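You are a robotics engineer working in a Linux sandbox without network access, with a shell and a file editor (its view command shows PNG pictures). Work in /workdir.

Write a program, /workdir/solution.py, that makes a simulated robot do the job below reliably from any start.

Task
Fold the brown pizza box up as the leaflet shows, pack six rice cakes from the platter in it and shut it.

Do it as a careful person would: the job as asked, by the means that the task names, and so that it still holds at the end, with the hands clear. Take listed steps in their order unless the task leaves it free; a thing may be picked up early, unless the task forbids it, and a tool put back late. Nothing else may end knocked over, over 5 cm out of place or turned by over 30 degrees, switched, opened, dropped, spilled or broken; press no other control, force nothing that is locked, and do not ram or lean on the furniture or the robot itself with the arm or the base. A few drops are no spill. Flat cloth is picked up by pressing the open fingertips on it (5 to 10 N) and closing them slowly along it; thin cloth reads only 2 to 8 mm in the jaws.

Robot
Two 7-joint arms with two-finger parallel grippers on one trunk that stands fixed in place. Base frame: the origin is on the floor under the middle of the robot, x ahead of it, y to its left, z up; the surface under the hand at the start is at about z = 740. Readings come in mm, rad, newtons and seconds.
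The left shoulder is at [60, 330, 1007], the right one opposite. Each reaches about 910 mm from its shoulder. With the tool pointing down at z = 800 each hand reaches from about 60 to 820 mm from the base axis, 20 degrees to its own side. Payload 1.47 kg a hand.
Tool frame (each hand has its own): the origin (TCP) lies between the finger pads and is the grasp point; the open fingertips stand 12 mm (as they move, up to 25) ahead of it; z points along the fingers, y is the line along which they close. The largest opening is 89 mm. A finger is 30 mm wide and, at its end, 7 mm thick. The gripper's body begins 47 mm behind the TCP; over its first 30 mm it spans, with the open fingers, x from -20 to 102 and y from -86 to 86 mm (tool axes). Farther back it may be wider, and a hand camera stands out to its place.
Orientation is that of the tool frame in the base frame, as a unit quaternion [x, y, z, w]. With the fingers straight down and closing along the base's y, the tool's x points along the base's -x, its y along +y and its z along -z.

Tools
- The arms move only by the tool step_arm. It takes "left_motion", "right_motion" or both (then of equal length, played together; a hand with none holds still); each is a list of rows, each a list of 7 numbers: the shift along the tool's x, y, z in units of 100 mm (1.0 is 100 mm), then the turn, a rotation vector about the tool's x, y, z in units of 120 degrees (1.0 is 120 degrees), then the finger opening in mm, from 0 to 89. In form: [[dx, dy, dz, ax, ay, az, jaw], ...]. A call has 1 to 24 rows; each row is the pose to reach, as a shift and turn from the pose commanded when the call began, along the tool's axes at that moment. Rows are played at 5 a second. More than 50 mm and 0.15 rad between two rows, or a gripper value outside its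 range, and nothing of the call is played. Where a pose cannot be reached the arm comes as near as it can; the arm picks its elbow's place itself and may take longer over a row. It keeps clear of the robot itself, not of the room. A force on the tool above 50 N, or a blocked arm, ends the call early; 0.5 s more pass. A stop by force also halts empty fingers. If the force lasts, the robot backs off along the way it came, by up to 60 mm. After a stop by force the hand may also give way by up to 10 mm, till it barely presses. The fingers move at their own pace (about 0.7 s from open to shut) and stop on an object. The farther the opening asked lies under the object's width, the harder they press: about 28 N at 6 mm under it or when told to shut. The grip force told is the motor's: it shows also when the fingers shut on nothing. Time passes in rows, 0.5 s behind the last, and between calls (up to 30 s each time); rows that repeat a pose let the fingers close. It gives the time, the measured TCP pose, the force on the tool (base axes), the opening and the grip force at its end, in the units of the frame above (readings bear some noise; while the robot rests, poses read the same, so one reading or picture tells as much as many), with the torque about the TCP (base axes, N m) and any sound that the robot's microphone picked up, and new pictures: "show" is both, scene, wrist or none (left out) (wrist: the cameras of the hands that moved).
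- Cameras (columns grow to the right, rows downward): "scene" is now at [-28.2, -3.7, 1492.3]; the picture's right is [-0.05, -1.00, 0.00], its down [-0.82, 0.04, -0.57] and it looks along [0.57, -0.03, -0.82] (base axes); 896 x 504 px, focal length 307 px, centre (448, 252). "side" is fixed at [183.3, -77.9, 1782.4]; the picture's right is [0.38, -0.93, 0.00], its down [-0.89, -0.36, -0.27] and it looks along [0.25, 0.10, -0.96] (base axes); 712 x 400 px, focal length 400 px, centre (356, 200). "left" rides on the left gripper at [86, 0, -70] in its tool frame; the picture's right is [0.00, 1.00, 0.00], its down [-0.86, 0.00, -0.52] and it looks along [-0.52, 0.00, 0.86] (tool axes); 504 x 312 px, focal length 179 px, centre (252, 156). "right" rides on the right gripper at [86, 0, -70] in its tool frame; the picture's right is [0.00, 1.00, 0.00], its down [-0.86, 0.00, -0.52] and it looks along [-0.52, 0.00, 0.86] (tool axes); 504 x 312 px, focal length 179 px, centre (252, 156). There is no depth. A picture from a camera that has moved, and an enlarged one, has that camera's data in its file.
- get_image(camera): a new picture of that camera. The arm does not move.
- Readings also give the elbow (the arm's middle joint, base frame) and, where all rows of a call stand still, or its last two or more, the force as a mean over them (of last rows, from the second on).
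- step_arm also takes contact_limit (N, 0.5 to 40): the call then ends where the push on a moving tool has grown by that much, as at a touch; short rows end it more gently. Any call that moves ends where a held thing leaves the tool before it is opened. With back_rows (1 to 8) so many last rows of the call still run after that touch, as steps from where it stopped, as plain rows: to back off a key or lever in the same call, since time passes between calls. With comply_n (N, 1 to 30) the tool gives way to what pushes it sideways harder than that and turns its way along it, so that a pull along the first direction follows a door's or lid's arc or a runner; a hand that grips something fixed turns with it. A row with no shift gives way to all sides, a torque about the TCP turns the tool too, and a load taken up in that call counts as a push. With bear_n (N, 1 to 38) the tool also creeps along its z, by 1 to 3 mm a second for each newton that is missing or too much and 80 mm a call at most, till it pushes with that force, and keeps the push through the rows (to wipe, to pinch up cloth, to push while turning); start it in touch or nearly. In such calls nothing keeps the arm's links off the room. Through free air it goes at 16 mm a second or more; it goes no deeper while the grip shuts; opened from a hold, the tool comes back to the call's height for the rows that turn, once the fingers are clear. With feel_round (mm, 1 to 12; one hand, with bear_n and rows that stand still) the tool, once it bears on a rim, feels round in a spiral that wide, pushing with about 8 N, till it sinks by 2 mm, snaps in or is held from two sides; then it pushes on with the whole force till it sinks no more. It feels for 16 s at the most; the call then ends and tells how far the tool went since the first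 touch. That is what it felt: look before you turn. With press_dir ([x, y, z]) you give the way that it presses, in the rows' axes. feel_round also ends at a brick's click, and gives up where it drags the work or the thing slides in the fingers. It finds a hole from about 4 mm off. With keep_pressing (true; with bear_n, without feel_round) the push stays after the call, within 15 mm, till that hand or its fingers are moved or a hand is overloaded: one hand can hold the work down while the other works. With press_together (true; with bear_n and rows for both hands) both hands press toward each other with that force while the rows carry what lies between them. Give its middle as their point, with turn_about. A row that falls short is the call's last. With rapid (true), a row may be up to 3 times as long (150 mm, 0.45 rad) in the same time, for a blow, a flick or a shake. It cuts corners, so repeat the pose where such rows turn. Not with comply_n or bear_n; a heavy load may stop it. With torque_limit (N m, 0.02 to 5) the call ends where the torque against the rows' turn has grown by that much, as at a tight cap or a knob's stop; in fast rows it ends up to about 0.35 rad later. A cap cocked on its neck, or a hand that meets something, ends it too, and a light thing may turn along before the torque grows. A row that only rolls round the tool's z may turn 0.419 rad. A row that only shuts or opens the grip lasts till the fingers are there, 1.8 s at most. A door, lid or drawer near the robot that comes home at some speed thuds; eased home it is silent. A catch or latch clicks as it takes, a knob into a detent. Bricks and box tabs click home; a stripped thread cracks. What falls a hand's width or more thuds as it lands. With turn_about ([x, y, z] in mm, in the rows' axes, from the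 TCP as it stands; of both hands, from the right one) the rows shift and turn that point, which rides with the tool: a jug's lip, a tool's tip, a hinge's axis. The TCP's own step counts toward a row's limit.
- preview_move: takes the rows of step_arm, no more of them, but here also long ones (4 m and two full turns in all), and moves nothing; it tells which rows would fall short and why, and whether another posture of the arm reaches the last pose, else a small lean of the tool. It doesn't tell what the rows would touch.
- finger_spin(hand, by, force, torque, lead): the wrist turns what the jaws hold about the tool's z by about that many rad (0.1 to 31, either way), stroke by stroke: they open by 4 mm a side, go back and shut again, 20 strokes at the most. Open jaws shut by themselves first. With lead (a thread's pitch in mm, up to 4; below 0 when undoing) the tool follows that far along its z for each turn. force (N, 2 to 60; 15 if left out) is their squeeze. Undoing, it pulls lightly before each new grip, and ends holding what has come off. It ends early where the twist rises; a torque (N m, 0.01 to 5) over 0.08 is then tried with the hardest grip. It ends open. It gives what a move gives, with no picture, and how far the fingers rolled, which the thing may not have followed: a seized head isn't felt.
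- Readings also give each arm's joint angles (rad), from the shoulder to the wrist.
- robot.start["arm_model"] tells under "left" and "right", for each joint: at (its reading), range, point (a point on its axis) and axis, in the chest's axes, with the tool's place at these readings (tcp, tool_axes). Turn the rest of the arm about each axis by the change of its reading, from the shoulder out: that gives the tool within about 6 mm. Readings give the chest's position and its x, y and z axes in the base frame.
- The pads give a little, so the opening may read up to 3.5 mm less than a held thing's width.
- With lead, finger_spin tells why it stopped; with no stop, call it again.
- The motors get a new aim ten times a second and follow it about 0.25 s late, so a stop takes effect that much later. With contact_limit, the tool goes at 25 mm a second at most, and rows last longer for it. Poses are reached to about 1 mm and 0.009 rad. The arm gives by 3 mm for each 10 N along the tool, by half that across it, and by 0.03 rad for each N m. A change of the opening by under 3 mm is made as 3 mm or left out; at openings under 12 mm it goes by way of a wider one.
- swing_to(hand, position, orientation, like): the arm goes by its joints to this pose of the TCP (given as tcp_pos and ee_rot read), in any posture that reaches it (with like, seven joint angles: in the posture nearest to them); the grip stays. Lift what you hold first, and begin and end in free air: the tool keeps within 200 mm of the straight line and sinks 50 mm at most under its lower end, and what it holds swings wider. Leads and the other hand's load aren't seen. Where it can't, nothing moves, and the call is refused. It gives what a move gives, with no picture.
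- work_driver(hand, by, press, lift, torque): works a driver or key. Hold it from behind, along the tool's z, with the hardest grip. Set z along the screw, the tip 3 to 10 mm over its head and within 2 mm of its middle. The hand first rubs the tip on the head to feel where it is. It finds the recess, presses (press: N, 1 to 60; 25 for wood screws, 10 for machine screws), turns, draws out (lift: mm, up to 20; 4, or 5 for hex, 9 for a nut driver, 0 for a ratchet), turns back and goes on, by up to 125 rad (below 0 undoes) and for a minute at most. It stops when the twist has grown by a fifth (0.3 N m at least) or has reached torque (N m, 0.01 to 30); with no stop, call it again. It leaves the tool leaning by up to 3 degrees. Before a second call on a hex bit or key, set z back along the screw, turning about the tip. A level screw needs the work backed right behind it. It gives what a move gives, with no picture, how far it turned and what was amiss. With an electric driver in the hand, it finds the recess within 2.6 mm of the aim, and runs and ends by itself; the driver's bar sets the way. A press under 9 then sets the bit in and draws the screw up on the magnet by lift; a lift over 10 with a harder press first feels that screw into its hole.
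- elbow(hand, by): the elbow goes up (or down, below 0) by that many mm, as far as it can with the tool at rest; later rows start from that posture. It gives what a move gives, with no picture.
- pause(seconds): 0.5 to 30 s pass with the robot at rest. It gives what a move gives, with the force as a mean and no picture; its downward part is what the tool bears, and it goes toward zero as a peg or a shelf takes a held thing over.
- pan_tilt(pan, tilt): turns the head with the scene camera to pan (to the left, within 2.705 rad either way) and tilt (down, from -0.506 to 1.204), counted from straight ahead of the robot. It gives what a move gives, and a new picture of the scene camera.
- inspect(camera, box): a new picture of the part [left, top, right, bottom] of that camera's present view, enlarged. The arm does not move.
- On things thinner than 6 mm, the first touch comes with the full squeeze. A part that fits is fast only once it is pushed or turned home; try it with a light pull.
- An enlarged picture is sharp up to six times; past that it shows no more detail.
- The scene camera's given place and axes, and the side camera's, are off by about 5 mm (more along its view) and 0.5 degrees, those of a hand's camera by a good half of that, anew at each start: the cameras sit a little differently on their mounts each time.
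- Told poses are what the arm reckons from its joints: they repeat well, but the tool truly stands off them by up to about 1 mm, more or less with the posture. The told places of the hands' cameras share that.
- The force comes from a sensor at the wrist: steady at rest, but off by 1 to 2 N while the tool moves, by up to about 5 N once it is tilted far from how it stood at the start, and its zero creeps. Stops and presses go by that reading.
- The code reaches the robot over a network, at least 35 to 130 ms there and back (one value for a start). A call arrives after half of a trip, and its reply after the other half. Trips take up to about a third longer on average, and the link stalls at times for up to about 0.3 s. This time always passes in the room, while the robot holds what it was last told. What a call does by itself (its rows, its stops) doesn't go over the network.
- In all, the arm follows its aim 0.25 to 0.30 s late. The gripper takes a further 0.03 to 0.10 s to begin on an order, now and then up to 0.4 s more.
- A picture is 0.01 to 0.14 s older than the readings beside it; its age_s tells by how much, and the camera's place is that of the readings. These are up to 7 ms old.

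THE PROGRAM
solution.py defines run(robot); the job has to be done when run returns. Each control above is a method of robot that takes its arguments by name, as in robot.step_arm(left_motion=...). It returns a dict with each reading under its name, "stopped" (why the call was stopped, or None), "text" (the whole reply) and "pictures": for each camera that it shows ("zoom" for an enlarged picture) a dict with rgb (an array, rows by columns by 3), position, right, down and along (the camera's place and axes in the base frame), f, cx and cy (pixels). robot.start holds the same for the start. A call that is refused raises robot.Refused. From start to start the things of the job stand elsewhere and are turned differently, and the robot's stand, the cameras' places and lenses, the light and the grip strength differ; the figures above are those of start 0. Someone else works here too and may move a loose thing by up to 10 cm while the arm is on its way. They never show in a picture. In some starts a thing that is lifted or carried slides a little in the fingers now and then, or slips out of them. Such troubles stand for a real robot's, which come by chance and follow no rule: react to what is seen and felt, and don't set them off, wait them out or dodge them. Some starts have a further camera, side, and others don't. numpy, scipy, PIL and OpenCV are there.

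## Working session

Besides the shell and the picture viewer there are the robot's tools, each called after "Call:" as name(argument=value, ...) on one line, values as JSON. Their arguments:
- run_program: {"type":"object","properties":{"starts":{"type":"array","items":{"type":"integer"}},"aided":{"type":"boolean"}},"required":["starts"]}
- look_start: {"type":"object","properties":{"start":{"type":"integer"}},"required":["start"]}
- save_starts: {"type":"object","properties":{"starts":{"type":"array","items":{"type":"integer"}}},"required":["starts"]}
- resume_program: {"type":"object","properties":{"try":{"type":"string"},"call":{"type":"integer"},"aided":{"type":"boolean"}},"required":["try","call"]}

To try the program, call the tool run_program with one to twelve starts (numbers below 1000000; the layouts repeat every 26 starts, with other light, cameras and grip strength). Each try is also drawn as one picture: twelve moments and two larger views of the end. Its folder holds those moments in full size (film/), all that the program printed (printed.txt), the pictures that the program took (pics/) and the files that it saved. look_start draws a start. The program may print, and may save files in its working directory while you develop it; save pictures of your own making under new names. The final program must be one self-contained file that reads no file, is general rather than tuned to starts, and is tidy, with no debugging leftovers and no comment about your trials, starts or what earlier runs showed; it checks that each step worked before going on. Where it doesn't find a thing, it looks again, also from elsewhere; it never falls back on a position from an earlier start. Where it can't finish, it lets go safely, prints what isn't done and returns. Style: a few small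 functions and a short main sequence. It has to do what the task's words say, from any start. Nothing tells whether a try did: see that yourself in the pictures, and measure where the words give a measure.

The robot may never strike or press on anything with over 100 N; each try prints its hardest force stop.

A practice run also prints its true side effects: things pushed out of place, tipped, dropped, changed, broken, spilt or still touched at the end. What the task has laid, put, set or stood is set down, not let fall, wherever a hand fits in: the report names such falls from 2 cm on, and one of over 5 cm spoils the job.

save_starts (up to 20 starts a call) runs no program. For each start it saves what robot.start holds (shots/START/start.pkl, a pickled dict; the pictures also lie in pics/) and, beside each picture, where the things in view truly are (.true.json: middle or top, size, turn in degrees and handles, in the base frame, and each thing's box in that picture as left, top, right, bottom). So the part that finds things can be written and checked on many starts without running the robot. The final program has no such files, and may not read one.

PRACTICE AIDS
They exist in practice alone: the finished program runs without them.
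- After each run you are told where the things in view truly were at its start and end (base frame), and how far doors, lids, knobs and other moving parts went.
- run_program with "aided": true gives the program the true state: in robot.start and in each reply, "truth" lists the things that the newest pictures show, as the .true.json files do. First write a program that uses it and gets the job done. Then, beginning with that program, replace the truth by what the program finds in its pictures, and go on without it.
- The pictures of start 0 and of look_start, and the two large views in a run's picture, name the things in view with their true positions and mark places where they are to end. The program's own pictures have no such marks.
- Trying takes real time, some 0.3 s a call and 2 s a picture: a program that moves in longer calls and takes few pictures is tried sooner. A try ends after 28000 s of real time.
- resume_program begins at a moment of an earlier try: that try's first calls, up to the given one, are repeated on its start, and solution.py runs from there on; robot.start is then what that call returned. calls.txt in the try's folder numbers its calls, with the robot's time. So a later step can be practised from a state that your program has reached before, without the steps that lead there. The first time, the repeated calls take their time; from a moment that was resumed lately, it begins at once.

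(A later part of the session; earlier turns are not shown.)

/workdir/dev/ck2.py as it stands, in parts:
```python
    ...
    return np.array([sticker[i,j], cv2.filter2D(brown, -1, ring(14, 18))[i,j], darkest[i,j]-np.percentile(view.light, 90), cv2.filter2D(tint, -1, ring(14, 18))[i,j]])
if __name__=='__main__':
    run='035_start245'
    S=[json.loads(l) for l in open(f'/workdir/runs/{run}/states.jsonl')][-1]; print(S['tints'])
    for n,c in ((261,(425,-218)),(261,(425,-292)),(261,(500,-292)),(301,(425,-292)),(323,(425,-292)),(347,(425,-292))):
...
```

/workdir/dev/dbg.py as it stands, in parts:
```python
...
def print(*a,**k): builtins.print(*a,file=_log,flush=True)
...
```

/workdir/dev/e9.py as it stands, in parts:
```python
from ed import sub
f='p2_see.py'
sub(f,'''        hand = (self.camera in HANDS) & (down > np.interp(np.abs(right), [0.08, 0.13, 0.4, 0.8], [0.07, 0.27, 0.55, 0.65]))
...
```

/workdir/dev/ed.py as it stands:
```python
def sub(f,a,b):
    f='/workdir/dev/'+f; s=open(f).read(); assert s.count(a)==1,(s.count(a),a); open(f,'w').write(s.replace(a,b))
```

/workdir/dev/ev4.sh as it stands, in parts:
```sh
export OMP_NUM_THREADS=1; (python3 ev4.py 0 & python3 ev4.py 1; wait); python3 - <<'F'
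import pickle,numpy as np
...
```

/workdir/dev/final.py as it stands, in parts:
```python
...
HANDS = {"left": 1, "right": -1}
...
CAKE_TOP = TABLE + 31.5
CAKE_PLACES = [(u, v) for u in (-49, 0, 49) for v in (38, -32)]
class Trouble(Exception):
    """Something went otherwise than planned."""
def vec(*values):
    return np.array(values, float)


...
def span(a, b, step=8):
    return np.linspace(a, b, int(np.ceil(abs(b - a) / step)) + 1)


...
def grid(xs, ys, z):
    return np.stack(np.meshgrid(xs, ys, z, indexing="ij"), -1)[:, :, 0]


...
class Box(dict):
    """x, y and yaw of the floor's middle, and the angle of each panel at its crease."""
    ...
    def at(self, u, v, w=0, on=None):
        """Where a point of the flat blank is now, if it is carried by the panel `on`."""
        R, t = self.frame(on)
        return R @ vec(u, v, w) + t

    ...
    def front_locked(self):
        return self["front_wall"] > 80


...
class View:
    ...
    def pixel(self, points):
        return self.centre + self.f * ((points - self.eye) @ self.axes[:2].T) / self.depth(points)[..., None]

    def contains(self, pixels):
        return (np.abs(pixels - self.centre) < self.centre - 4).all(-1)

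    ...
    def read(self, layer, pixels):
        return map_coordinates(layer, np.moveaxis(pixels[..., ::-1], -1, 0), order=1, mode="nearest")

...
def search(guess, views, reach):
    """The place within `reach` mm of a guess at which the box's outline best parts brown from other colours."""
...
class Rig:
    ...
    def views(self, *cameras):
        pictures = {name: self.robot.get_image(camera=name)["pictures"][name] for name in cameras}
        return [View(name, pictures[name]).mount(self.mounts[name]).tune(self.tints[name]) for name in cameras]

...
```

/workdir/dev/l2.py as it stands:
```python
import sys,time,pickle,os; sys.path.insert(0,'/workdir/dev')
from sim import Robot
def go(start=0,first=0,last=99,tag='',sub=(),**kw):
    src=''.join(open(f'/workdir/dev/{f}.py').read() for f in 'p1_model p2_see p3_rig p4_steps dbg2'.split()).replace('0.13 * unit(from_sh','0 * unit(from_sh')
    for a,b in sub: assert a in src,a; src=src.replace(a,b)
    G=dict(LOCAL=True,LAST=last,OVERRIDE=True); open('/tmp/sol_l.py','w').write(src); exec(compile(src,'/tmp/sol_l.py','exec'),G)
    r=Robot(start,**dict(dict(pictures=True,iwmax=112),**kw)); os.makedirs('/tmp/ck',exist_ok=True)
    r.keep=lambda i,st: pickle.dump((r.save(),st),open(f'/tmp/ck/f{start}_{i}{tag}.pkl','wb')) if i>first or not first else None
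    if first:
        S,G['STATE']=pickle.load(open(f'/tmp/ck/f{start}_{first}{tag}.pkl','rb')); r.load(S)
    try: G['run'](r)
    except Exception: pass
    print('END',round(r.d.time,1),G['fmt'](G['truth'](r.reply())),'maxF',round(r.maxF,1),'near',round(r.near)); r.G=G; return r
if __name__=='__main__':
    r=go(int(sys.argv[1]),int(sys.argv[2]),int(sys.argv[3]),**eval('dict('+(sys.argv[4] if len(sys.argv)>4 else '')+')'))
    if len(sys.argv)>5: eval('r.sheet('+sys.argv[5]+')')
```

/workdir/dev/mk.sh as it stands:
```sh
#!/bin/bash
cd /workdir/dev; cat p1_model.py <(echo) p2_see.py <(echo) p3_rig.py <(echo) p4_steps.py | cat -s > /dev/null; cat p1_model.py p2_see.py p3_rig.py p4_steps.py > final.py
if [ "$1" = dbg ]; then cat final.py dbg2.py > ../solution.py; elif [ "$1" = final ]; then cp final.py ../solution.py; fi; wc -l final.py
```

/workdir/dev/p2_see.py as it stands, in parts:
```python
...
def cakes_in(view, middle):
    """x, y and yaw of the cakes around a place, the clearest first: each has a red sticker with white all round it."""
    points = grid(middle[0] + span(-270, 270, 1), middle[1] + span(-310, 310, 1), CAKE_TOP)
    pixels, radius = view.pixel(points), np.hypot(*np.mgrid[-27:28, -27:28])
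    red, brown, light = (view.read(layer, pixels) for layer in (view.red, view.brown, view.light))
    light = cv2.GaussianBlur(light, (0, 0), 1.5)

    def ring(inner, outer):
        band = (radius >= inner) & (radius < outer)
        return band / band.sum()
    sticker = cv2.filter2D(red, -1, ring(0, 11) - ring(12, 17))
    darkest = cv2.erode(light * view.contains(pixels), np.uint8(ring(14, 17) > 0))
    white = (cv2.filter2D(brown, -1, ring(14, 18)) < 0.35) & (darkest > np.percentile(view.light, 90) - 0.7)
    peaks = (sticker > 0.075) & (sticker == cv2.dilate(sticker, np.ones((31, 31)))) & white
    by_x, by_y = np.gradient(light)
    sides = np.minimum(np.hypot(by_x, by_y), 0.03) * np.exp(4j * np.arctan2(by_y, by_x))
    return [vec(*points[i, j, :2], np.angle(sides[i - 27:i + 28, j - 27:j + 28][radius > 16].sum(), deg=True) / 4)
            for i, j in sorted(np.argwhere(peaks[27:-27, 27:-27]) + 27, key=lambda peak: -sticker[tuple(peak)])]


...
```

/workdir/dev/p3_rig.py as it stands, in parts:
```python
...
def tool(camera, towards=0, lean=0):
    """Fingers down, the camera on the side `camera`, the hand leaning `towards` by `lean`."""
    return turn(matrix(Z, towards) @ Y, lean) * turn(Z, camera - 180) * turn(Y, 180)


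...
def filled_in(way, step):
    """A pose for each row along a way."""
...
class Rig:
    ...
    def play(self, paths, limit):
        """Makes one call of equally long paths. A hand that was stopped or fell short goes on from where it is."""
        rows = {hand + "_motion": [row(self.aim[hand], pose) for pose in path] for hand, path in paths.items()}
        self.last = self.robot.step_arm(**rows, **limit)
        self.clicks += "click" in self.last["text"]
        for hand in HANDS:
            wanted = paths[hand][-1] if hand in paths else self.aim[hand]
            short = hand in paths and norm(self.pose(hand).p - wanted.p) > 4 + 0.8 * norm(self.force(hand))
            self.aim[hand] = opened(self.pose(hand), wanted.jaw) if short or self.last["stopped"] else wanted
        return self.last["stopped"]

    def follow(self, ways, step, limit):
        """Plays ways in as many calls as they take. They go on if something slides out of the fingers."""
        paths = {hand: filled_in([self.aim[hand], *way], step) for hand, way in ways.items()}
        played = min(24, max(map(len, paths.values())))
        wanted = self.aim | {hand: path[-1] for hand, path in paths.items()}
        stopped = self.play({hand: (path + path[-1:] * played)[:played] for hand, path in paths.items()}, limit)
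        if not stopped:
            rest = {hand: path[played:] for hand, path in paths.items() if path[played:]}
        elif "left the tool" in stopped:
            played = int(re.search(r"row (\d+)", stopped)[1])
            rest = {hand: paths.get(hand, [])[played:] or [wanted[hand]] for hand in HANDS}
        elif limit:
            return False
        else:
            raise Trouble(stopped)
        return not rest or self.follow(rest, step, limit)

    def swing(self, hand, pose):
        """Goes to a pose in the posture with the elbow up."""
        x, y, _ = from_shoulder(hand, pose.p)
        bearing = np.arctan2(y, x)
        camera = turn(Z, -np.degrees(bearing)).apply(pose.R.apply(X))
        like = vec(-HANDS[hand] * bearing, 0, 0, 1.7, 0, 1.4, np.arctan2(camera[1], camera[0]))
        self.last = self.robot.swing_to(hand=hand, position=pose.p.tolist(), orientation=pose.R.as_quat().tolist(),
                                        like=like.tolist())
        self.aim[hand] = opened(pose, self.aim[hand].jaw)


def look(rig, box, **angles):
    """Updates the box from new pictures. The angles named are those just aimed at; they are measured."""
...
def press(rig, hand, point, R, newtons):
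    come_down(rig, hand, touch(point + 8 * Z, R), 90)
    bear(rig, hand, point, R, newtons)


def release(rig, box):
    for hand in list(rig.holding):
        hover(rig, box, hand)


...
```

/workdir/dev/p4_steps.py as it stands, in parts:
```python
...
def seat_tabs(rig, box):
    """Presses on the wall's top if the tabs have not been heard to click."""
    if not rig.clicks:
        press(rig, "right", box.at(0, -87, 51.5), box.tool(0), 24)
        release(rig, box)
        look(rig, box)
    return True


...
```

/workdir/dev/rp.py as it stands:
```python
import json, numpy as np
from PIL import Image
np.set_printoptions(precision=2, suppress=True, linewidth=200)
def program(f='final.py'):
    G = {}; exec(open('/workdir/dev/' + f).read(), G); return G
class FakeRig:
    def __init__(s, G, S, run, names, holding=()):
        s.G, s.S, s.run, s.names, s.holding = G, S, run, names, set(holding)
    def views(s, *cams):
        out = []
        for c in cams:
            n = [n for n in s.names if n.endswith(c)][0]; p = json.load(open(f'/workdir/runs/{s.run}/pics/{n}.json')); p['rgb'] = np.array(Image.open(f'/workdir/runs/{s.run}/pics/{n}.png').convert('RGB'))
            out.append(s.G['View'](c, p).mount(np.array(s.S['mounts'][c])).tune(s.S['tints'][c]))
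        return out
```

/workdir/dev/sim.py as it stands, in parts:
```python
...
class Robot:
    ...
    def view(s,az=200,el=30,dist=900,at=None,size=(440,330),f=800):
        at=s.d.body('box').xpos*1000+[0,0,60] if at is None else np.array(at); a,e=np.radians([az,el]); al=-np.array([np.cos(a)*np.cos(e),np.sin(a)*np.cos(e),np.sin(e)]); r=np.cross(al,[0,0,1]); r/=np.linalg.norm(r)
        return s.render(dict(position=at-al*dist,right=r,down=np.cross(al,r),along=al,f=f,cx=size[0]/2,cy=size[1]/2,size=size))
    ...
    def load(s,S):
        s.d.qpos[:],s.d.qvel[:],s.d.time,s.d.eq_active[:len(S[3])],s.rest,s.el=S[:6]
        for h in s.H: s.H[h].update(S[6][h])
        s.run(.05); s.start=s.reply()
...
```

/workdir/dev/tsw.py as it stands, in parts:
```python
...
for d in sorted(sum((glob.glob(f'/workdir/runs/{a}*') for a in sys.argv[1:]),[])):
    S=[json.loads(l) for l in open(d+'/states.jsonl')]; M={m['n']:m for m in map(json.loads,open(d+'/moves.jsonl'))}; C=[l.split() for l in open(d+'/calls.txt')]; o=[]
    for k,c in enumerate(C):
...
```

```bash
cd /workdir/dev && nproc && cat > ck3.py <<'EOF'
import json,glob,sys,os,pickle
os.environ['OMP_NUM_THREADS']='1'
from rp import *
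from multiprocessing import Pool
G=program(); globals().update({k:v for k,v in G.items() if not k.startswith('__')})
cv2.setNumThreads(1)
def peaks(view, middle):
    points = grid(middle[0] + span(-270, 270, 1), middle[1] + span(-310, 310, 1), CAKE_TOP)
    pixels, radius = view.pixel(points), np.hypot(*np.mgrid[-27:28, -27:28])
    red, brown, light = (view.read(layer, pixels) for layer in (view.red, view.brown, view.light))
    light = cv2.GaussianBlur(light, (0, 0), 1.5)
    def ring(inner, outer):
        band = (radius >= inner) & (radius < outer)
        return band / band.sum()
    sticker = cv2.filter2D(red, -1, ring(0, 11) - ring(12, 17))
    top=np.percentile(view.light, 90); L=light * view.contains(pixels)
    D=[cv2.erode(L, np.uint8(ring(*r) > 0))-top for r in ((14,17),(14,16),(14,15),(13,15))]+[cv2.filter2D(L,-1,ring(14,17))-top]
    B=cv2.filter2D(brown, -1, ring(14, 18))
    P=(sticker > 0.05) & (sticker == cv2.dilate(sticker, np.ones((31, 31))))
    return [[*points[i,j,:2],sticker[i,j],B[i,j],*[d[i,j] for d in D]] for i,j in np.argwhere(P[27:-27,27:-27])+27]
def job(d):
    run=os.path.basename(d); St=[json.loads(l) for l in open(d+'/states.jsonl')]; S=St[-1]
    st18=[s for s in St if s['i']==18][0]; box=Box(S['box'])
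    known=[vec(*c[:2]) for c in S['platter']]+[box.at(*p)[:2] for p in CAKE_PLACES]
    fs=sorted(f for f in glob.glob(d+'/pics/*.json') if not f.endswith('left.json'))
    calls=[l.split() for l in open(d+'/calls.txt')]
    # pictures of the packing phase: the last ones but for the shutting
    n=sum(1 for c in calls if c[-1]=='get_image' and int(c[0])>st18['n']+12); 
    allf=sorted(glob.glob(d+'/pics/*.json'))[-n:-5]
    out=[]
    for f in allf:
        name=os.path.basename(f)[:-5]; cam=name.split('_')[1]
        if cam=='left': continue
        v=FakeRig(G,S,run,[name]).views(cam)[0]
        for p in peaks(v,(np.mean(S['platter'],0)+box.at(0,0))/2):
            out.append((run,name,v.eye[2],min(norm(vec(*p[:2])-k) for k in known),*p))
    return out
if __name__=='__main__':
    with Pool(os.cpu_count()) as P: R=sum(P.map(job,sorted(glob.glob('/workdir/runs/035_start*')+glob.glob('/workdir/runs/027_start*'))),[])
    pickle.dump(R,open('/tmp/peaks.pkl','wb')); print(len(R))
EOF
time python ck3.py
```

```text
2
13439
real	1m14.766s
user	2m20.619s
sys	0m3.819s
```

```bash
cd /workdir/dev && python - <<'EOF'
import pickle,numpy as np
np.set_printoptions(precision=2,suppress=True,linewidth=200)
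R=pickle.load(open('/tmp/peaks.pkl','rb'))
A=np.array([r[2:] for r in R]); names=[r[0][4:]+' '+r[1] for r in R]
z,dist,x,y,st,B=A[:,:6].T; D=A[:,6:]
true=(dist<8)&(st>0.075); false=(dist>=8)&(st>0.075)&(B<0.35)
print('true',true.sum(),'true&B',(true&(B<0.35)).sum(),'false cands',false.sum())
for k,n in enumerate(['14-17','14-16','14-15','13-15','mean']):
    print(n)
    for th in (-0.5,-0.6,-0.7,-0.8,-0.9,-1.0,-1.1,-1.2):
        ok=(D[:,k]>th)&(B<0.35)
        print('   ',th,'true close',(true&ok&(z<920)).sum(),'hover',(true&ok&(z>920)&(z<1300)).sum(),'scene',(true&ok&(z>1300)).sum(),'false',(false&ok).sum())
print('false accepted by current or by 14-15 > -0.9')
for i in np.where(false&((D[:,0]>-0.7)|(D[:,2]>-0.9)))[0][:60]: print(names[i],A[i])
EOF
```

```text
true 3664 true&B 3637 false cands 752
14-17
    -0.5 true close 452 hover 1252 scene 1390 false 38
    -0.6 true close 491 hover 1338 scene 1406 false 39
    -0.7 true close 514 hover 1379 scene 1415 false 40
    -0.8 true close 535 hover 1396 scene 1415 false 41
    -0.9 true close 546 hover 1407 scene 1415 false 43
    -1.0 true close 547 hover 1414 scene 1415 false 66
    -1.1 true close 550 hover 1419 scene 1415 false 89
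    -1.2 true close 554 hover 1420 scene 1415 false 139
14-16
    -0.5 true close 507 hover 1371 scene 1406 false 39
    -0.6 true close 529 hover 1407 scene 1415 false 41
    -0.7 true close 548 hover 1419 scene 1415 false 41
    -0.8 true close 556 hover 1429 scene 1415 false 41
    -0.9 true close 557 hover 1434 scene 1415 false 43
    -1.0 true close 562 hover 1435 scene 1415 false 68
    -1.1 true close 567 hover 1435 scene 1415 false 91
    -1.2 true close 570 hover 1435 scene 1415 false 146
14-15
    -0.5 true close 529 hover 1407 scene 1406 false 40
    -0.6 true close 550 hover 1422 scene 1415 false 41
    -0.7 true close 558 hover 1431 scene 1415 false 41
    -0.8 true close 564 hover 1438 scene 1415 false 41
    -0.9 true close 569 hover 1438 scene 1415 false 43
    -1.0 true close 573 hover 1438 scene 1415 false 72
    -1.1 true close 573 hover 1438 scene 1415 false 91
    -1.2 true close 574 hover 1438 scene 1415 false 153
13-15
    -0.5 true close 522 hover 1388 scene 1387 false 40
    -0.6 true close 546 hover 1420 scene 1407 false 41
    -0.7 true close 556 hover 1430 scene 1415 false 41
    -0.8 true close 564 hover 1438 scene 1415 false 41
    -0.9 true close 569 hover 1438 scene 1415 false 43
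    -1.0 true close 573 hover 1438 scene 1415 false 68
    -1.1 true close 573 hover 1438 scene 1415 false 87
    -1.2 true close 574 hover 1438 scene 1415 false 131
mean
    -0.5 true close 570 hover 1419 scene 1465 false 44
    -0.6 true close 579 hover 1436 scene 1478 false 52
    -0.7 true close 588 hover 1439 scene 1500 false 67
    -0.8 true close 609 hover 1439 scene 1508 false 137
    -0.9 true close 617 hover 1446 scene 1511 false 211
    -1.0 true close 621 hover 1448 scene 1512 false 272
    -1.1 true close 621 hover 1448 scene 1512 false 348
    -1.2 true close 622 hover 1448 scene 1512 false 439
false accepted by current or by 14-15 > -0.9
start141 274_right [ 894.77   28.49  439.74 -265.65    0.44   -0.     -0.13   -0.02    0.     -0.03    0.09]
start141 276_right [ 894.77   28.49  439.74 -265.65    0.42   -0.     -0.27   -0.21   -0.21   -0.3    -0.02]
start141 324_right [893.56   8.58 358.74  -0.65   0.23   0.01  -0.67  -0.5   -0.38  -0.38  -0.19]
start142 269_right [ 897.2    33.3   597.72 -215.07    0.34   -0.     -0.79   -0.52   -0.3    -0.3    -0.08]
start142 271_right [ 897.2    35.42  575.72 -203.07    0.24    0.     -0.03   -0.03   -0.03   -0.06   -0.01]
start142 280_right [ 980.41   35.59  574.72 -204.07    0.31    0.     -0.16   -0.07   -0.03   -0.06   -0.01]
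start142 281_scene [1501.08   33.42  574.72 -201.07    0.32    0.     -0.      0.01    0.01   -0.04    0.09]
start142 283_right [ 897.     35.42  574.72 -203.07    0.37   -0.     -0.34   -0.24   -0.22   -0.26   -0.06]
start146 317_right [ 979.6    26.    526.77 -261.32    0.39    0.     -0.      0.04    0.04   -0.03    0.06]
start146 318_scene [1493.13   27.19  527.77 -260.32    0.25    0.      0.04    0.04    0.04   -0.05    0.13]
start146 323_right [ 979.     26.97  527.77 -261.32    0.38    0.      0.03    0.03    0.03   -0.06    0.06]
start146 324_scene [1493.13   27.19  527.77 -260.32    0.25    0.      0.09    0.09    0.09    0.02    0.13]
start146 326_right [ 896.01   26.    526.77 -261.32    0.36   -0.     -0.38   -0.38   -0.38   -0.42   -0.15]
start150 248_right [ 981.61   29.96  499.63 -236.18    0.38   -0.      0.09    0.13    0.13    0.06    0.16]
start150 249_scene [1486.76   30.19  500.63 -235.18    0.26    0.      0.01    0.07    0.07    0.01    0.13]
start150 260_right [ 981.81   29.96  499.63 -236.18    0.36   -0.      0.09    0.14    0.14    0.07    0.17]
start150 261_scene [1486.76   30.19  500.63 -235.18    0.26    0.      0.01    0.08    0.08    0.01    0.13]
start150 263_right [ 897.89   29.16  498.63 -236.18    0.36   -0.     -0.16   -0.01    0.02   -0.03    0.09]
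start150 272_right [ 981.81   29.96  499.63 -236.18    0.37   -0.      0.08    0.14    0.14    0.08    0.17]
start150 273_scene [1486.76   30.19  500.63 -235.18    0.26    0.      0.06    0.08    0.08    0.01    0.13]
start150 275_right [ 900.4    29.16  498.63 -236.18    0.32    0.     -0.28   -0.12   -0.02   -0.02    0.09]
start150 284_right [ 982.12   29.96  499.63 -236.18    0.36   -0.      0.1     0.13    0.13    0.05    0.17]
start150 285_scene [1486.76   30.19  500.63 -235.18    0.26    0.      0.05    0.08    0.08   -0.      0.13]
start150 296_right [ 981.21   30.56  499.63 -237.18    0.38   -0.      0.08    0.14    0.14    0.05    0.17]
start150 297_scene [1486.76   30.19  500.63 -235.18    0.26    0.      0.05    0.08    0.08    0.      0.13]
start150 299_right [ 898.41   30.56  499.63 -237.18    0.41   -0.     -0.1    -0.1    -0.1    -0.17   -0.01]
start150 310_right [ 981.61   30.56  499.63 -237.18    0.37   -0.      0.08    0.14    0.14    0.07    0.17]
start150 311_scene [1486.76   30.19  500.63 -235.18    0.26    0.      0.05    0.08    0.08    0.01    0.13]
start150 313_right [ 898.5    29.16  498.63 -236.18    0.36   -0.     -0.2    -0.16   -0.14   -0.17    0.03]
start222 306_right [981.93  34.57 532.25  -1.9    0.09   0.06  -0.87  -0.83  -0.83  -0.84  -0.45]
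start234 285_right [ 979.31   26.06  415.57 -218.55    0.25    0.     -0.21   -0.07    0.03    0.03    0.13]
start234 286_scene [1493.49   27.95  415.57 -216.55    0.17    0.      0.01    0.02    0.02   -0.01    0.08]
start234 297_right [ 979.21   26.06  415.57 -218.55    0.26    0.     -0.35   -0.19   -0.06   -0.06    0.13]
start234 298_scene [1493.49   27.95  415.57 -216.55    0.17    0.      0.01    0.02    0.02   -0.01    0.08]
start234 300_right [ 896.6    27.    415.57 -217.55    0.35    0.     -0.29   -0.29   -0.29   -0.39   -0.01]
start245 307_right [ 889.75   27.3   525.01 -229.87    0.44    0.     -0.04    0.01    0.02   -0.04    0.06]
start245 309_right [ 891.15   27.67  486.01 -240.87    0.42    0.     -0.09   -0.06   -0.03   -0.04    0.06]
start245 311_right [ 891.35   27.67  486.01 -240.87    0.38    0.     -0.51   -0.51   -0.51   -0.59   -0.21]
start253 231_scene [1485.08   36.23  569.48 -148.31    0.08    0.     -0.88   -0.88   -0.88   -0.89   -0.44]
start257 303_right [ 890.35   15.64  494.71 -227.68    0.37    0.     -0.36   -0.28   -0.28   -0.29   -0.1 ]
start257 316_right [ 973.95   22.12  483.71 -182.68    0.38   -0.      0.04    0.11    0.13    0.07    0.14]
start257 317_scene [1486.62   20.71  484.71 -181.68    0.31    0.      0.08    0.08    0.08   -0.01    0.16]
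start257 319_right [ 890.25   22.12  483.71 -182.68    0.36   -0.     -0.3    -0.29   -0.29   -0.34   -0.01]
```

```bash
cd /workdir/dev && python - <<'EOF'
import pickle,json,numpy as np
np.set_printoptions(precision=2,suppress=True,linewidth=200)
R=pickle.load(open('/tmp/peaks.pkl','rb'))
out=[]
for r in R:
    if r[2]<920:
        j=json.load(open(f'/workdir/runs/{r[0]}/pics/{r[1]}.json')); d,a=np.array(j['down']),np.array(j['along'])
        tcp=np.array(j['position'])-86*(-.86*d-.52*a)+70*(-.52*d+.86*a)
        if np.hypot(r[4]-tcp[0],r[5]-tcp[1])<10: out.append(r[6:])
A=np.array(out); print(len(A)); print('min',A.min(0)); print('p2',np.percentile(A,2,axis=0)); print('max',A.max(0))
EOF
python - <<'EOF'
import sys; sys.path.insert(0,'/workdir/dev')
import os; os.chdir('/workdir/dev')
from ed import sub
sub('p2_see.py','np.uint8(ring(14, 17) > 0)','np.uint8(ring(14, 15) > 0)')
EOF
cd /workdir; for s in runs/035_start*; do echo "== $s"; sed -n '/== 19/,$p' $s/log.txt | cut -c1-150 | grep -v "^==" | sed 's/cpu=[0-9.]* //' ; done | awk '{printf "%s\n",$0}' | head -100
```

```text
151
min [ 0.1  -0.   -0.9  -0.72 -0.68 -0.73 -0.33]
p2 [ 0.25 -0.   -0.75 -0.68 -0.62 -0.65 -0.22]
max [0.44 0.   0.07 0.1  0.13 0.13 0.18]
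== runs/035_start210
    tuck right [1.2 0.  0. ] [0.3 0.1 0.2]
  look #297 t=518.5 x=550 y=-7 yaw=0.9 sh [0.89 0.8 ]  | err [ 0.3 -0.9 -0.1] | true 
    tuck left [0.5 0.  0. ] [0.2 0.1 0.2]
    tuck right [0.6 1.  0.6] [-0.6 -1.7  0.5]
    tuck right [ 1.  -0.8  1.5] [0.  0.2 0.3]
  look #311 t=543.5 x=551 y=-7 yaw=0.9 lid=93 BW=87 sh [0.75 0.75 0.84]  | err [ 0.6 -1.1 -0.1] | true flap=86 lid=92
END 543.5 calls 311
== runs/035_start222
    tuck right [0.4 0.6 1. ] [ 0.4 -0.2 -0.7]
  look #295 t=525.5 x=500 yaw=-0.1 sh [0.92 0.81]  | err [ 0.2  1.6 -0.1] | true 
    tuck left [0.  0.3 1.1] [ 0.4 -0.2 -0.7]
    tuck right [-0.3  2.2  1.9] [-0.6 -2.3 -0.8]
    tuck right [ 0.2 -0.9  2.5] [ 0.3 -0.3 -0.5]
  look #309 t=551.4 x=500 y=-2 yaw=0.3 lid=95 BW=92 sh [0.73 0.98 1.  ]  | err [0.3 1.2 0.3] | true flap=89 lid=90
END 551.4 calls 309
== runs/035_start234
    tuck right [0.1 1.2 0.9] [ 0.1  1.  -0.5]
  look #340 t=575.8 x=402 y=-8 yaw=0.1 sh [0.88 0.82]  | err [0.3 1.8 0.1] | true 
    tuck left [0.1 1.9 0.7] [ 0.4  0.6 -0.4]
    tuck right [-0.6  3.2  2. ] [ 0.4 -1.7 -0.7]
    tuck right [0.  1.4 1.6] [ 0.6  0.7 -0.9]
  look #354 t=601.8 x=402 y=-10 yaw=0.0 lid=97 BW=89 sh [0.81 0.8  0.99]  | err [-0.4 -0.4  0. ] | true flap=87 IW=93 lid=92
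END 601.8 calls 354
== runs/035_start237
    tuck right [0.2 0.5 1.1] [ 1.1  0.8 -0.1]
  look #296 t=501.2 x=500 y=-6 yaw=-0.2 sh [0.83 0.81]  | err [-0.8 -0.5 -0.2] | true 
    tuck left [-0.7  0.6  1.3] [1.2 0.8 0. ]
    tuck right [-1.   1.9  2.2] [ 1.3 -2.   0.1]
    tuck right [-0.2 -0.3  2.6] [0.9 0.4 0. ]
  look #310 t=526.1 x=500 y=-6 yaw=-0.2 lid=95 BW=87 sh [0.75 0.92 0.99]  | err [-0.7  0.  -0.2] | true flap=86 lid=92
END 526.1 calls 310
== runs/035_start239
    tuck right [-0.2  0.   1.3] [ 0.1  1.1 -0.1]
  look #300 t=505.9 x=500 yaw=0.3 sh [0.75 0.8 ]  | err [-0.1  2.1  0.3] | true 
    tuck left [0.3 0.9 0.8] [ 0.2  0.8 -0.1]
    tuck right [-0.4  2.3  2.6] [-0.4 -1.5  0. ]
    tuck right [ 0.7 -0.3  2.3] [ 0.3  0.8 -0.3]
  look #314 t=531.0 x=500 yaw=0.4 lid=95 BW=88 sh [0.75 0.73 0.96]  | err [-0.6  0.7  0.4] | true flap=86 lid=92
END 531.0 calls 314
== runs/035_start241
    tuck right [0.3 0.5 0. ] [ 0.   0.  -0.1]
  look #324 t=562.6 x=404 y=-6 yaw=-0.3 sh [0.9  0.78]  | err [-0.1 -0.2 -0.3] | true 
    tuck left [0.6 0.9 0.1] [ 0.  -0.1 -0.2]
    tuck right [0.4 1.9 1.2] [ 0.1 -1.8 -0.3]
    tuck right [ 0.1 -0.1  1. ] [ 0.1  0.1 -0.4]
  look #338 t=587.9 x=404 y=-7 yaw=-0.2 lid=95 BW=88 sh [0.8  0.89 1.  ]  | err [ 0.   0.2 -0.2] | true flap=86 IW=95 lid=92
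END 587.9 calls 338
== runs/035_start243
    tuck right [0.3 1.2 0.6] [0.4 0.2 0.2]
  look #326 t=552.6 x=402 y=-7 yaw=0.4 sh [0.92 0.82]  | err [0.7 1.2 0.4] | true 
    tuck left [-0.6  0.9  0.9] [0.3 0.2 0.3]
    tuck right [-1.   2.5  2.9] [ 1.  -2.   0.3]
    tuck right [0.1 0.8 2.3] [0.3 0.2 0.1]
  look #340 t=577.5 x=401 y=-9 yaw=0.3 lid=92 BW=87 sh [0.8  0.77 0.81]  | err [ 0.3 -0.9  0.3] | true flap=86 FFE=90 lid=92
END 577.5 calls 340
== runs/035_start245
    tuck right [ 0.5 -0.1  1.1] [0.2 0.3 0.5]
  look #353 t=590.1 x=404 y=-29 yaw=-0.4 sh [0.93 0.8 ]  | err [ 0.9  0.  -0.4] | true 
    tuck left [0.  0.4 0.6] [ 0.   0.3 -0.1]
    tuck right [0.1 1.6 1.6] [-0.3 -2.   0. ]
    tuck right [ 0.4 -0.2  1.3] [0.2 0.3 0.1]
  look #367 t=616.3 x=404 y=-29 yaw=-0.4 lid=95 BW=90 sh [0.8  0.93 0.99]  | err [ 0.7 -0.2 -0.4] | true flap=89 lid=90
END 616.3 calls 367
== runs/035_start249
    tuck right [0.3 0.8 1.2] [0.3 0.3 0. ]
  look #295 t=508.2 x=503 y=-2 yaw=-0.0 sh [0.91 0.77]  | err [ 1.6  0.6 -0. ] | true 
    tuck left [-0.2  0.5  1.5] [ 0.2  0.  -0.1]
    tuck right [-0.2  2.3  2.7] [ 0.7 -2.4 -0.2]
    tuck right [ 1.1 -0.7  2.1] [0.7 0.3 0. ]
  look #309 t=533.2 x=502 y=-4 yaw=-0.1 lid=92 BW=87 sh [0.71 0.91 0.97]  | err [ 0.9 -0.9 -0.1] | true flap=86 lid=92
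END 533.2 calls 309
== runs/035_start251
    tuck right [-0.3 -0.1 -0.6] [0.2 0.4 0.4]
  look #308 t=537.6 x=452 y=-27 yaw=0.1 sh [0.85 0.81]  | err [-0.4  0.7  0.1] | true 
    tuck left [-1.  -0.4 -0.2] [0.1 0.6 0.4]
    tuck right [-1.1  0.8  0.5] [ 0.2 -1.6  0.6]
    tuck right [-0.3 -1.7  0.1] [0.1 0.1 0.1]
  look #322 t=563.3 x=452 y=-28 yaw=0.2 lid=95 BW=88 sh [0.76 0.96 0.96]  | err [-0.5  1.4  0.2] | true flap=86 lid=92
END 563.3 calls 322
== runs/035_start253
    tuck right [0.5 0.5 0.2] [-0.6  0.2 -0.2]
  look #299 t=501.2 x=502 y=-2 yaw=-0.2 sh [0.97 0.78]  | err [ 0.2  1.6 -0.2] | true 
    tuck left [0.6 0.7 0.4] [-0.5  0.   0. ]
    tuck right [-0.4  1.8  1.8] [ 0.6 -2.3  0. ]
    tuck right [0.4 0.3 1.5] [-0.7  0.2 -0.2]
  look #313 t=526.9 x=502 y=-3 yaw=0.0 lid=95 BW=87 sh [0.76 0.95 0.96]  | err [0.3 0.8 0. ] | true flap=86 lid=92
END 526.9 calls 313
== runs/035_start257
    tuck right [0.5 0.6 0.9] [ 0.6  0.  -0.1]
  look #332 t=570.5 x=402 y=-5 yaw=0.2 sh [0.94 0.76]  | err [0.9 1.3 0.2] | true 
    tuck left [0.7 0.4 0.6] [ 0.8 -0.1 -0.1]
    tuck right [0.5 1.7 1.4] [ 1.2 -1.8  0.5]
    tuck right [0.7 0.  1.4] [ 0.8  0.1 -0.1]
  look #346 t=596.4 x=401 y=-6 yaw=0.3 lid=95 BW=90 sh [0.77 0.97 1.  ]  | err [-0.1  0.   0.3] | true flap=89 lid=90
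END 596.4 calls 346
```

```bash
cd /workdir/dev && python - <<'EOF'
from ed import sub
sub('p2_see.py','np.percentile(view.light, 90) - 0.7)','np.percentile(view.light, 90) - 0.75)')
EOF
cd /workdir; ls runs/026_start104; grep -n -i "slip\|left the tool\|thud\|heard" runs/026_start104/log.txt runs/026_start104/printed.txt | cut -c1-260 | head; grep -l "left the tool" runs/02[5-9]_*/log.txt runs/03*/log.txt; grep -h "heard" runs/027_*/log.txt runs/035_*/log.txt | sed 's/.*heard/heard/' | sort | uniq -c; grep -h "grip \|set " runs/027_*/log.txt runs/035_*/log.txt | awk '{print $1,$2,($1=="grip"?$3:"")}' | sort | uniq -c; grep -h "set " runs/027_*/log.txt runs/035_*/log.txt | awk '{print $3}' | sort -n | sed -n '1,4p;$p'
```

```text
calls.txt
film
film.png
log.txt
looks.jsonl
moves.jsonl
pics
printed.txt
solution.py
states.jsonl
runs/026_start104/log.txt:105:   #126 t=254.2 stopped in row 4 (right hand): the held thing left the tool; the commanded pose is now the measured one ['stops so far: 1, the hardest at 50 N']
runs/026_start104/log.txt:117:   #138 t=280.1 None ['heard: click, click', 'stops so far: 1, the hardest at 50 N']
runs/026_start104/log.txt:145:   #167 t=332.1 stopped in row 3 (left hand): the held thing left the tool; the commanded pose is now the measured one ['stops so far: 1, the hardest at 50 N']
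runs/026_start104/log.txt:252:   #274 t=494.1 stopped in row 9 (right hand): the held thing left the tool; the commanded pose is now the measured one ['stops so far: 1, the hardest at 50 N']
runs/025_start12/log.txt
runs/025_start28/log.txt
runs/025_start37/log.txt
runs/025_start7/log.txt
runs/025_start9/log.txt
runs/026_start104/log.txt
runs/026_start106/log.txt
runs/026_start107/log.txt
runs/026_start108/log.txt
runs/026_start111/log.txt
runs/026_start113/log.txt
runs/026_start120/log.txt
runs/027_start135/log.txt
runs/027_start141/log.txt
runs/027_start142/log.txt
runs/027_start151/log.txt
runs/027_start154/log.txt
runs/027_start156/log.txt
runs/035_start222/log.txt
runs/035_start234/log.txt
runs/035_start239/log.txt
runs/035_start251/log.txt
runs/035_start253/log.txt
runs/035_start257/log.txt
     24 heard: click, click']
      2 grip True 38
    143 grip True 41
    144 set True 
2.1
2.6
2.6
2.8
6.1
```

```bash
cd /workdir; grep -B3 -A3 "left the tool" runs/035_*/log.txt | cut -c1-190 | head -80; sed -n 246,262p runs/026_start104/log.txt | cut -c1-200
```

```text
runs/035_start222/log.txt-  look #98 t=199.9 cpu=0.7 x=444 y=117 yaw=0.2 sh [0.75 0.53]  | err [-0.4  0.8  0.2] | true 
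runs/035_start222/log.txt-  look #105 t=211.9 cpu=2.3 x=448 y=119 yaw=2.2 FW=44 sh [0.77 0.55]  | err [-0.7  1.3  0.2] | true 
runs/035_start222/log.txt-== 10 crease the front wall's top #105 t=211.9
runs/035_start222/log.txt:   #108 t=223.0 stopped in row 18 (right hand): the held thing left the tool; the commanded pose is now the measured one 
runs/035_start222/log.txt-  look #112 t=227.0 cpu=2.4 x=449 y=119 yaw=2.3 WT=50 FW=37 sh [0.56 0.48]  | err [-0.1  1.9  0.3] | true WT=48 FW=38
runs/035_start222/log.txt-== 11 roll the inner wall in #112 t=227.0
runs/035_start222/log.txt-   #122 t=253.0 None ['heard: click, click']
--
runs/035_start234/log.txt-    cakes #252 6 575,-168(-0.4,0.4,-1) 575,-242(-0.4,0.4,1) 500,-167(-0.4,1.4,-1) 500,-242(-0.4,0.4,1) 424,-242(-1.4,0.4,1) 355,30(1.6,-1.6,-1)
runs/035_start234/log.txt-    cakes #254 3 500,-241(-0.4,1.4,2) 500,-167(-0.4,1.4,-2) 425,-241(-0.4,1.4,1)
runs/035_start234/log.txt-    grip True 41 42.4 3.3
runs/035_start234/log.txt:   #257 t=466.9 stopped in row 6 (right hand): the held thing left the tool; the commanded pose is now the measured one 
runs/035_start234/log.txt-    cakes #261 6 576,-168(0.6,0.4,-1) 576,-242(0.6,0.4,1) 500,-242(-0.4,0.4,1) 500,-167(-0.4,1.4,-1) 416,-219(-0.4,0.4,2) 355,31(1.6,-0.6,-1)
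runs/035_start234/log.txt-    cakes #263 4 575,-167(-0.4,1.4,-0) 499,-242(-1.4,0.4,2) 499,-167(-1.4,1.4,1) 574,-242(-1.4,0.4,2)
runs/035_start234/log.txt-    grip True 41 42.4 3.3
--
runs/035_start239/log.txt-  look #100 t=191.9 cpu=0.7 x=444 y=119 yaw=0.1 sh [0.75 0.58]  | err [-1.2  1.   0.1] | true 
runs/035_start239/log.txt-  look #107 t=203.9 cpu=2.1 x=449 y=121 yaw=2.3 FW=44 sh [0.74 0.47]  | err [-0.3  1.8  0.3] | true 
runs/035_start239/log.txt-== 10 crease the front wall's top #107 t=203.9
runs/035_start239/log.txt:   #111 t=216.3 stopped in row 5 (right hand): the held thing left the tool; the commanded pose is now the measured one 
runs/035_start239/log.txt-  look #114 t=218.5 cpu=2.3 x=449 y=121 yaw=2.4 WT=53 FW=36 sh [0.83 0.4 ]  | err [-0.2  1.9  0.4] | true WT=46 FW=40
runs/035_start239/log.txt-== 11 roll the inner wall in #114 t=218.5
runs/035_start239/log.txt-   #124 t=243.0 None ['heard: click, click']
--
runs/035_start251/log.txt-  look #113 t=229.5 cpu=0.8 x=475 y=68 yaw=0.1 sh [0.9  0.92 0.95]  | err [-1.4 -0.   0.1] | true 
runs/035_start251/log.txt-    bear left [-4.2 -0.1 22.4]
runs/035_start251/log.txt-  look #118 t=234.8 cpu=0.6 x=475 y=68 yaw=-0.0 sh [0.78 0.72]  | err [-1.3  0.8 -0. ] | true 
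runs/035_start251/log.txt:   #122 t=245.0 stopped in row 5 (right hand): the held thing left the tool; the commanded pose is now the measured one 
runs/035_start251/log.txt-  look #125 t=247.2 cpu=2.4 x=476 y=67 yaw=-0.0 WT=45 FW=40 sh [0.84 0.74]  | err [-0.5  0.4 -0. ] | true WT=44 FW=39
runs/035_start251/log.txt-== 11 roll the inner wall in #125 t=247.2
runs/035_start251/log.txt-   #135 t=272.1 None ['heard: click, click']
--
runs/035_start253/log.txt-  look #143 t=268.7 cpu=0.5 x=444 yaw=1.8 sh [0.79 0.55]  | err [ 1.3  1.8 -0.2] | true 
runs/035_start253/log.txt-  look #150 t=282.4 cpu=2.0 x=444 yaw=1.8 BW=28 sh [0.71 0.68]  | err [ 0.3  1.9 -0.2] | true BW=28
runs/035_start253/log.txt-== 14 start the far wing #150 t=282.4
runs/035_start253/log.txt:   #153 t=290.4 stopped in row 8 (left hand): the held thing left the tool; the commanded pose is now the measured one 
runs/035_start253/log.txt:   #155 t=293.9 stopped in row 4 (left hand): the held thing left the tool; the commanded pose is now the measured one 
runs/035_start253/log.txt-  look #159 t=298.5 cpu=2.1 x=444 yaw=1.9 Fwing=38 sh [0.69 0.63]  | err [-0.2  1.9 -0.1] | true 
runs/035_start253/log.txt-== 15 fold the far wing #159 t=298.5
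runs/035_start253/log.txt-    bear right [-2.8 -1.5 23.6]
--
runs/035_start257/log.txt-  look #130 t=251.3 cpu=0.8 x=476 y=115 yaw=-0.1 sh [0.94 0.91 0.85]  | err [ 0.8  0.3 -0.1] | true 
runs/035_start257/log.txt-    bear left [-1.2 -0.3 20.7]
runs/035_start257/log.txt-  look #135 t=256.7 cpu=0.4 x=475 y=115 yaw=-0.2 sh [0.91 0.61]  | err [ 0.1  0.2 -0.2] | true 
runs/035_start257/log.txt:   #139 t=267.2 stopped in row 5 (right hand): the held thing left the tool; the commanded pose is now the measured one 
runs/035_start257/log.txt-  look #142 t=269.6 cpu=2.7 x=475 y=115 yaw=-0.4 WT=44 FW=39 sh [0.87 0.71]  | err [ 0.1  0.7 -0.4] | true WT=43 FW=38
runs/035_start257/log.txt-== 11 roll the inner wall in #142 t=269.6
runs/035_start257/log.txt-   #152 t=295.7 None ['heard: click, click']
   #269 t=487.4 None ['stops so far: 1, the hardest at 50 N']
    cakes #270 2 574,-240(-0.9,1.7,2) 574,-166(-0.9,1.7,0)
   #271 t=488.6 None ['stops so far: 1, the hardest at 50 N']
   #272 t=490.2 None ['stops so far: 1, the hardest at 50 N']
   #273 t=491.8 None ['stops so far: 1, the hardest at 50 N']
    grip True 41 42.9 4.0
   #274 t=494.1 stopped in row 9 (right hand): the held thing left the tool; the commanded pose is now the measured one ['stops so far: 1, the hardest at 50 N']
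   #275 t=495.3 None ['stops so far: 1, the hardest at 50 N']
   #276 t=497.2 None ['stops so far: 1, the hardest at 50 N']
    cakes #278 6 354,-34(1.1,-0.3,-1) 355,36(2.1,-1.3,-1) 402,35(1.1,-0.3,-2) 403,-34(1.1,-0.3,-3) 517,-58(1.1,-1.3,2) 575,-241(0.1,0.7,0)
   #279 t=499.2 None ['stops so far: 1, the hardest at 50 N']
    cakes #280 4 355,-33(2.1,0.7,-1) 356,37(3.1,-0.3,-1) 403,-32(1.1,1.7,-1) 518,-56(2.1,0.7,-1)
   #281 t=500.2 None ['stops so far: 1, the hardest at 50 N']
   #282 t=501.8 None ['stops so far: 1, the hardest at 50 N']
   #283 t=503.2 None ['stops so far: 1, the hardest at 50 N']
    grip True 41 42.9 3.3
   #284 t=505.1 None ['stops so far: 1, the hardest at 50 N']
```

```bash
cd /workdir/dev && python - <<'EOF'
from ed import sub
sub('p4_steps.py','''    """Presses on the wall's top if the tabs have not been heard to click."""
    if not rig.clicks:
        press(rig, "right", box.at(0, -87, 51.5), box.tool(0), 24)
        release(rig, box)
        look(rig, box)
    return True
''','''    """Presses on the wall's top unless both tabs have been heard to click, and sees whether the wall stays up."""
    if rig.clicks < 2:
        press(rig, "right", box.at(0, -87, 51.5), box.tool(0), 24)
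        release(rig, box)
        look(rig, box, front_wall=90)
    return box.front_locked()
''')
sub('p3_rig.py','''self.clicks += "click" in self.last["text"]''','''self.clicks += self.last["text"].count("click")''')
EOF
./mk.sh; cat > dg.py <<'EOF'
import json,glob,pickle,warnings,traceback
from rp import *
G=program(); globals().update({k:v for k,v in G.items() if not k.startswith('__')})
warnings.simplefilter('error')
S0=pickle.load(open(sorted(glob.glob('/workdir/shots/*/start.pkl'))[0],'rb'))
class R:
    class Refused(Exception): pass
    def __init__(s,mode): s.mode=mode; s.start=S0; s.n=0
    def get_image(s,camera):
        p=dict(S0['pictures'][camera]); im=p['rgb']
        p['rgb']={'black':np.zeros_like(im),'white':np.full_like(im,255),'noise':np.random.randint(0,255,im.shape,dtype=np.uint8),'grey':np.repeat(im.mean(2,keepdims=True),3,2).astype(np.uint8),'same':im,'away':im}[s.mode]
        if s.mode=='away': p['along']=[-x for x in p['along']]
        return dict(S0,pictures={camera:p})
    def any(s,**k): s.n+=1; return dict(S0,stopped=None,text='')
    step_arm=swing_to=pause=any
for mode in 'black white noise grey away same'.split():
    r=R(mode)
    try: run(r); print(mode,'ok',r.n)
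    except Exception: print(mode,traceback.format_exc()[-900:])
EOF
OMP_NUM_THREADS=1 timeout 550 python dg.py 2>&1 | cut -c1-200
```

```text
1158 final.py
Exception ignored in: <_io.FileIO name='/workdir/shots/0/start.pkl' mode='rb' closefd=True>
Traceback (most recent call last):
  File "/workdir/dev/dg.py", line 5, in <module>
    S0=pickle.load(open(sorted(glob.glob('/workdir/shots/*/start.pkl'))[0],'rb'))
ResourceWarning: unclosed file <_io.BufferedReader name='/workdir/shots/0/start.pkl'>
Not done: find the box and the cakes; bring the blank to the table's edge; start the far side wall; fold the near side wall; fold the far side wall; fold the far back ear; fold the near back ear; fold
black ok 10
Not done: find the box and the cakes; bring the blank to the table's edge; start the far side wall; fold the near side wall; fold the far side wall; fold the far back ear; fold the near back ear; fold
white ok 10
Not done: find the box and the cakes; bring the blank to the table's edge; start the far side wall; fold the near side wall; fold the far side wall; fold the far back ear; fold the near back ear; fold
noise ok 10
Not done: find the box and the cakes; bring the blank to the table's edge; start the far side wall; fold the near side wall; fold the far side wall; fold the far back ear; fold the near back ear; fold
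grey ok 10
Not done: find the box and the cakes; bring the blank to the table's edge; start the far side wall; fold the near side wall; fold the far side wall; fold the far back ear; fold the near back ear; fold
away ok 10
same   File "<string>", line 501, in follow
  File "<string>", line 501, in follow
  [Previous line repeated 984 more times]
  File "<string>", line 491, in follow
  File "<string>", line 482, in play
  File "<string>", line 449, in pose
    return _wrapfunc(a, 'clip', a_min, a_max, out=out, **kwargs)
    return _wrapit(obj, method, *args, **kwds)
    result = getattr(arr, method)(*args, **kwds)
RecursionError: maximum recursion depth exceeded
```

```bash
cd /workdir/dev && python - <<'EOF'
s=open('p3_rig.py').read()
a=s.index('        paths = {hand: filled_in([self.aim[hand], *way], step) for hand, way in ways.items()}')
b=s.index('    def swing(self, hand, pose):')
s=s[:a]+'''        for _ in range(12):
            paths = {hand: filled_in([self.aim[hand], *way], step) for hand, way in ways.items()}
            played = min(24, max(map(len, paths.values())))
            wanted = self.aim | {hand: path[-1] for hand, path in paths.items()}
            stopped = self.play({hand: (path + path[-1:] * played)[:played] for hand, path in paths.items()}, limit)
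            if not stopped:
                ways = {hand: path[played:] for hand, path in paths.items() if path[played:]}
            elif "left the tool" in stopped:
                played = int(re.search(r"row (\\d+)", stopped)[1])
                ways = {hand: paths.get(hand, [])[played:] or [wanted[hand]] for hand in HANDS}
            elif limit:
                return False
            else:
                raise Trouble(stopped)
            if not ways:
                return True
        raise Trouble("a hand does not get to its place")

'''+s[b:]
open('p3_rig.py','w').write(s)
EOF
./mk.sh; python lint.py; sed -i "s/for mode in .*split():/for mode in ['same']:/" dg.py; OMP_NUM_THREADS=1 timeout 500 python dg.py 2>&1 | cut -c1-200 | tail -5; python - <<'EOF'
import json,glob,itertools
best=0
for d in glob.glob('/workdir/runs/035_start*'):
    mv=[json.loads(l) for l in open(d+'/moves.jsonl')]
    best=max(best,max(len(list(g)) for k,g in itertools.groupby(mv,key=lambda m:max(m['rows'].values())==24) if k))
print('longest chain of full calls',best)
EOF
```

```text
1161 final.py
unused run
long fit 23
long pack 21
unused arg __missing__ name
lines 1162 max 120 >120: 0 >130 0
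  File "/workdir/dev/dg.py", line 5, in <module>
    S0=pickle.load(open(sorted(glob.glob('/workdir/shots/*/start.pkl'))[0],'rb'))
ResourceWarning: unclosed file <_io.BufferedReader name='/workdir/shots/0/start.pkl'>
Not done: bring the blank to the table's edge; start the far side wall; fold the near side wall; fold the far side wall; fold the far back ear; fold the near back ear; fold the far front ear; fold the
same ok 60
longest chain of full calls 1
```

```bash
cd /workdir/dev && ./mk.sh dbg && OMP_NUM_THREADS=1 timeout 560 python l2.py 3 0 19 "" 2>&1 | cut -c1-170 | tail -32
```

```text
1161 final.py
    cakes #216 3 599,-169(-1.2,-1.1,0) 599,-242(-1.2,-0.1,0) 525,-242(-0.2,-0.1,-0)
    grip True 41 43.6 15.7
    set True 15.7
    cakes #226 6 674,-169(-1.2,-1.1,-1) 600,-242(-0.2,-0.1,1) 674,-242(-1.2,-0.1,0) 600,-169(-0.2,-1.1,1) 450,-39(0.5,-2.1,1) 450,31(0.9,-2.1,-0)
    cakes #228 4 674,-242(-1.2,-0.1,-0) 600,-242(-0.2,-0.1,1) 674,-168(-1.2,-0.1,-1) 600,-168(-0.2,-0.1,1)
    grip True 41 43.6 15.7
    set True 15.7
    cakes #238 7 674,-168(-1.2,-0.1,-1) 600,-242(-0.2,-0.1,1) 674,-242(-1.2,-0.1,0) 498,30(0.0,-3.3,0) 450,-39(0.5,-2.1,1) 450,31(0.9,-2.1,-0) 491,-23(41.5,13.9,0)
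    cakes #240 5 674,-169(-1.2,-1.1,-1) 674,-242(-1.2,-0.1,-0) 600,-242(-0.2,-0.1,1) 499,29(1.0,-4.3,-1) 452,28(2.9,-5.1,-2)
    grip True 41 43.6 15.7
    set True 15.7
    cakes #250 6 674,-168(-1.2,-0.1,-1) 547,31(0.2,-2.5,-0) 674,-242(-1.2,-0.1,0) 498,30(0.0,-3.3,-0) 450,-39(0.5,-2.1,1) 449,31(-0.1,-2.1,-0)
    cakes #252 2 675,-242(-0.2,-0.1,1) 675,-168(-0.2,-0.1,-1)
    grip True 41 43.6 15.7
    set True 15.7
    cakes #262 7 547,31(0.2,-2.5,0) 674,-242(-1.2,-0.1,0) 498,30(0.0,-3.3,-0) 450,-39(0.5,-2.1,1) 499,-39(0.5,-2.3,0) 450,31(0.9,-2.1,-0) 536,-23(37.5,13.7,0)
    cakes #264 3 675,-242(-0.2,-0.1,-0) 452,28(2.9,-5.1,1) 501,29(3.0,-4.3,1)
    grip True 41 43.6 15.7
    set True 15.7
    cakes #274 6 547,-38(-0.4,-1.5,0) 547,31(0.2,-2.5,0) 498,30(0.0,-3.3,-0) 450,-39(0.5,-2.1,-0) 499,-39(0.5,-2.3,-0) 449,31(-0.1,-2.1,-0)
    cakes #277 6 547,-39(-0.4,-2.5,-0) 499,-39(0.5,-2.3,-0) 498,31(0.0,-2.3,-0) 450,30(0.9,-3.1,-0) 450,-39(0.5,-2.1,1) 547,34(0.2,0.5,-1)
  look #281 t=373.6 cpu=0.9 x=498 y=-5 yaw=0.2 sh [0.98 1.   0.98]  | err [-0.6 -0.4 -0.1] | true Nwall=88 Fwall=88 WT=88
    cakes #283 6 547,-38(-0.4,-1.2,1) 546,32(-0.8,-1.2,-0) 498,32(-0.0,-1.0,1) 499,-38(0.5,-1.0,-0) 449,31(-0.1,-1.8,2) 450,-38(0.5,-0.8,1)
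== 19 shut the lid #283 t=373.8
    tuck right [ 0.  -0.   2.8] [0. 0. 0.]
  look #293 t=391.2 cpu=0.7 x=498 y=-6 yaw=0.2 sh [0.93 0.77]  | err [-0.4 -1.7 -0.1] | true Nwall=88 Fwall=88 WT=88
    tuck left [-0.5  0.4  2.4] [0. 0. 0.]
    tuck right [-0.2  2.7  3.6] [-0.  -2.3 -0.5]
    tuck right [-0.   1.3  4. ] [0. 0. 0.]
  look #307 t=413.7 cpu=3.1 x=498 y=-3 yaw=0.3 lid=92 BW=90 sh [0.99 0.92 0.99]  | err [-0.5  1.7 -0. ] | true Nwall=88 Fwall=88 WT=88 BW=88 lid=91 flap=88
END 413.7 calls 307
END 413.7 x=498 y=-4 yaw=0.3 Nwall=88 Fwall=88 NFE=89 FFE=89 NBE=89 FBE=89 FW=89 WT=88 IW=92 BW=88 lid=91 Nwing=92 Fwing=92 flap=88 maxF 32.9 near 0
```

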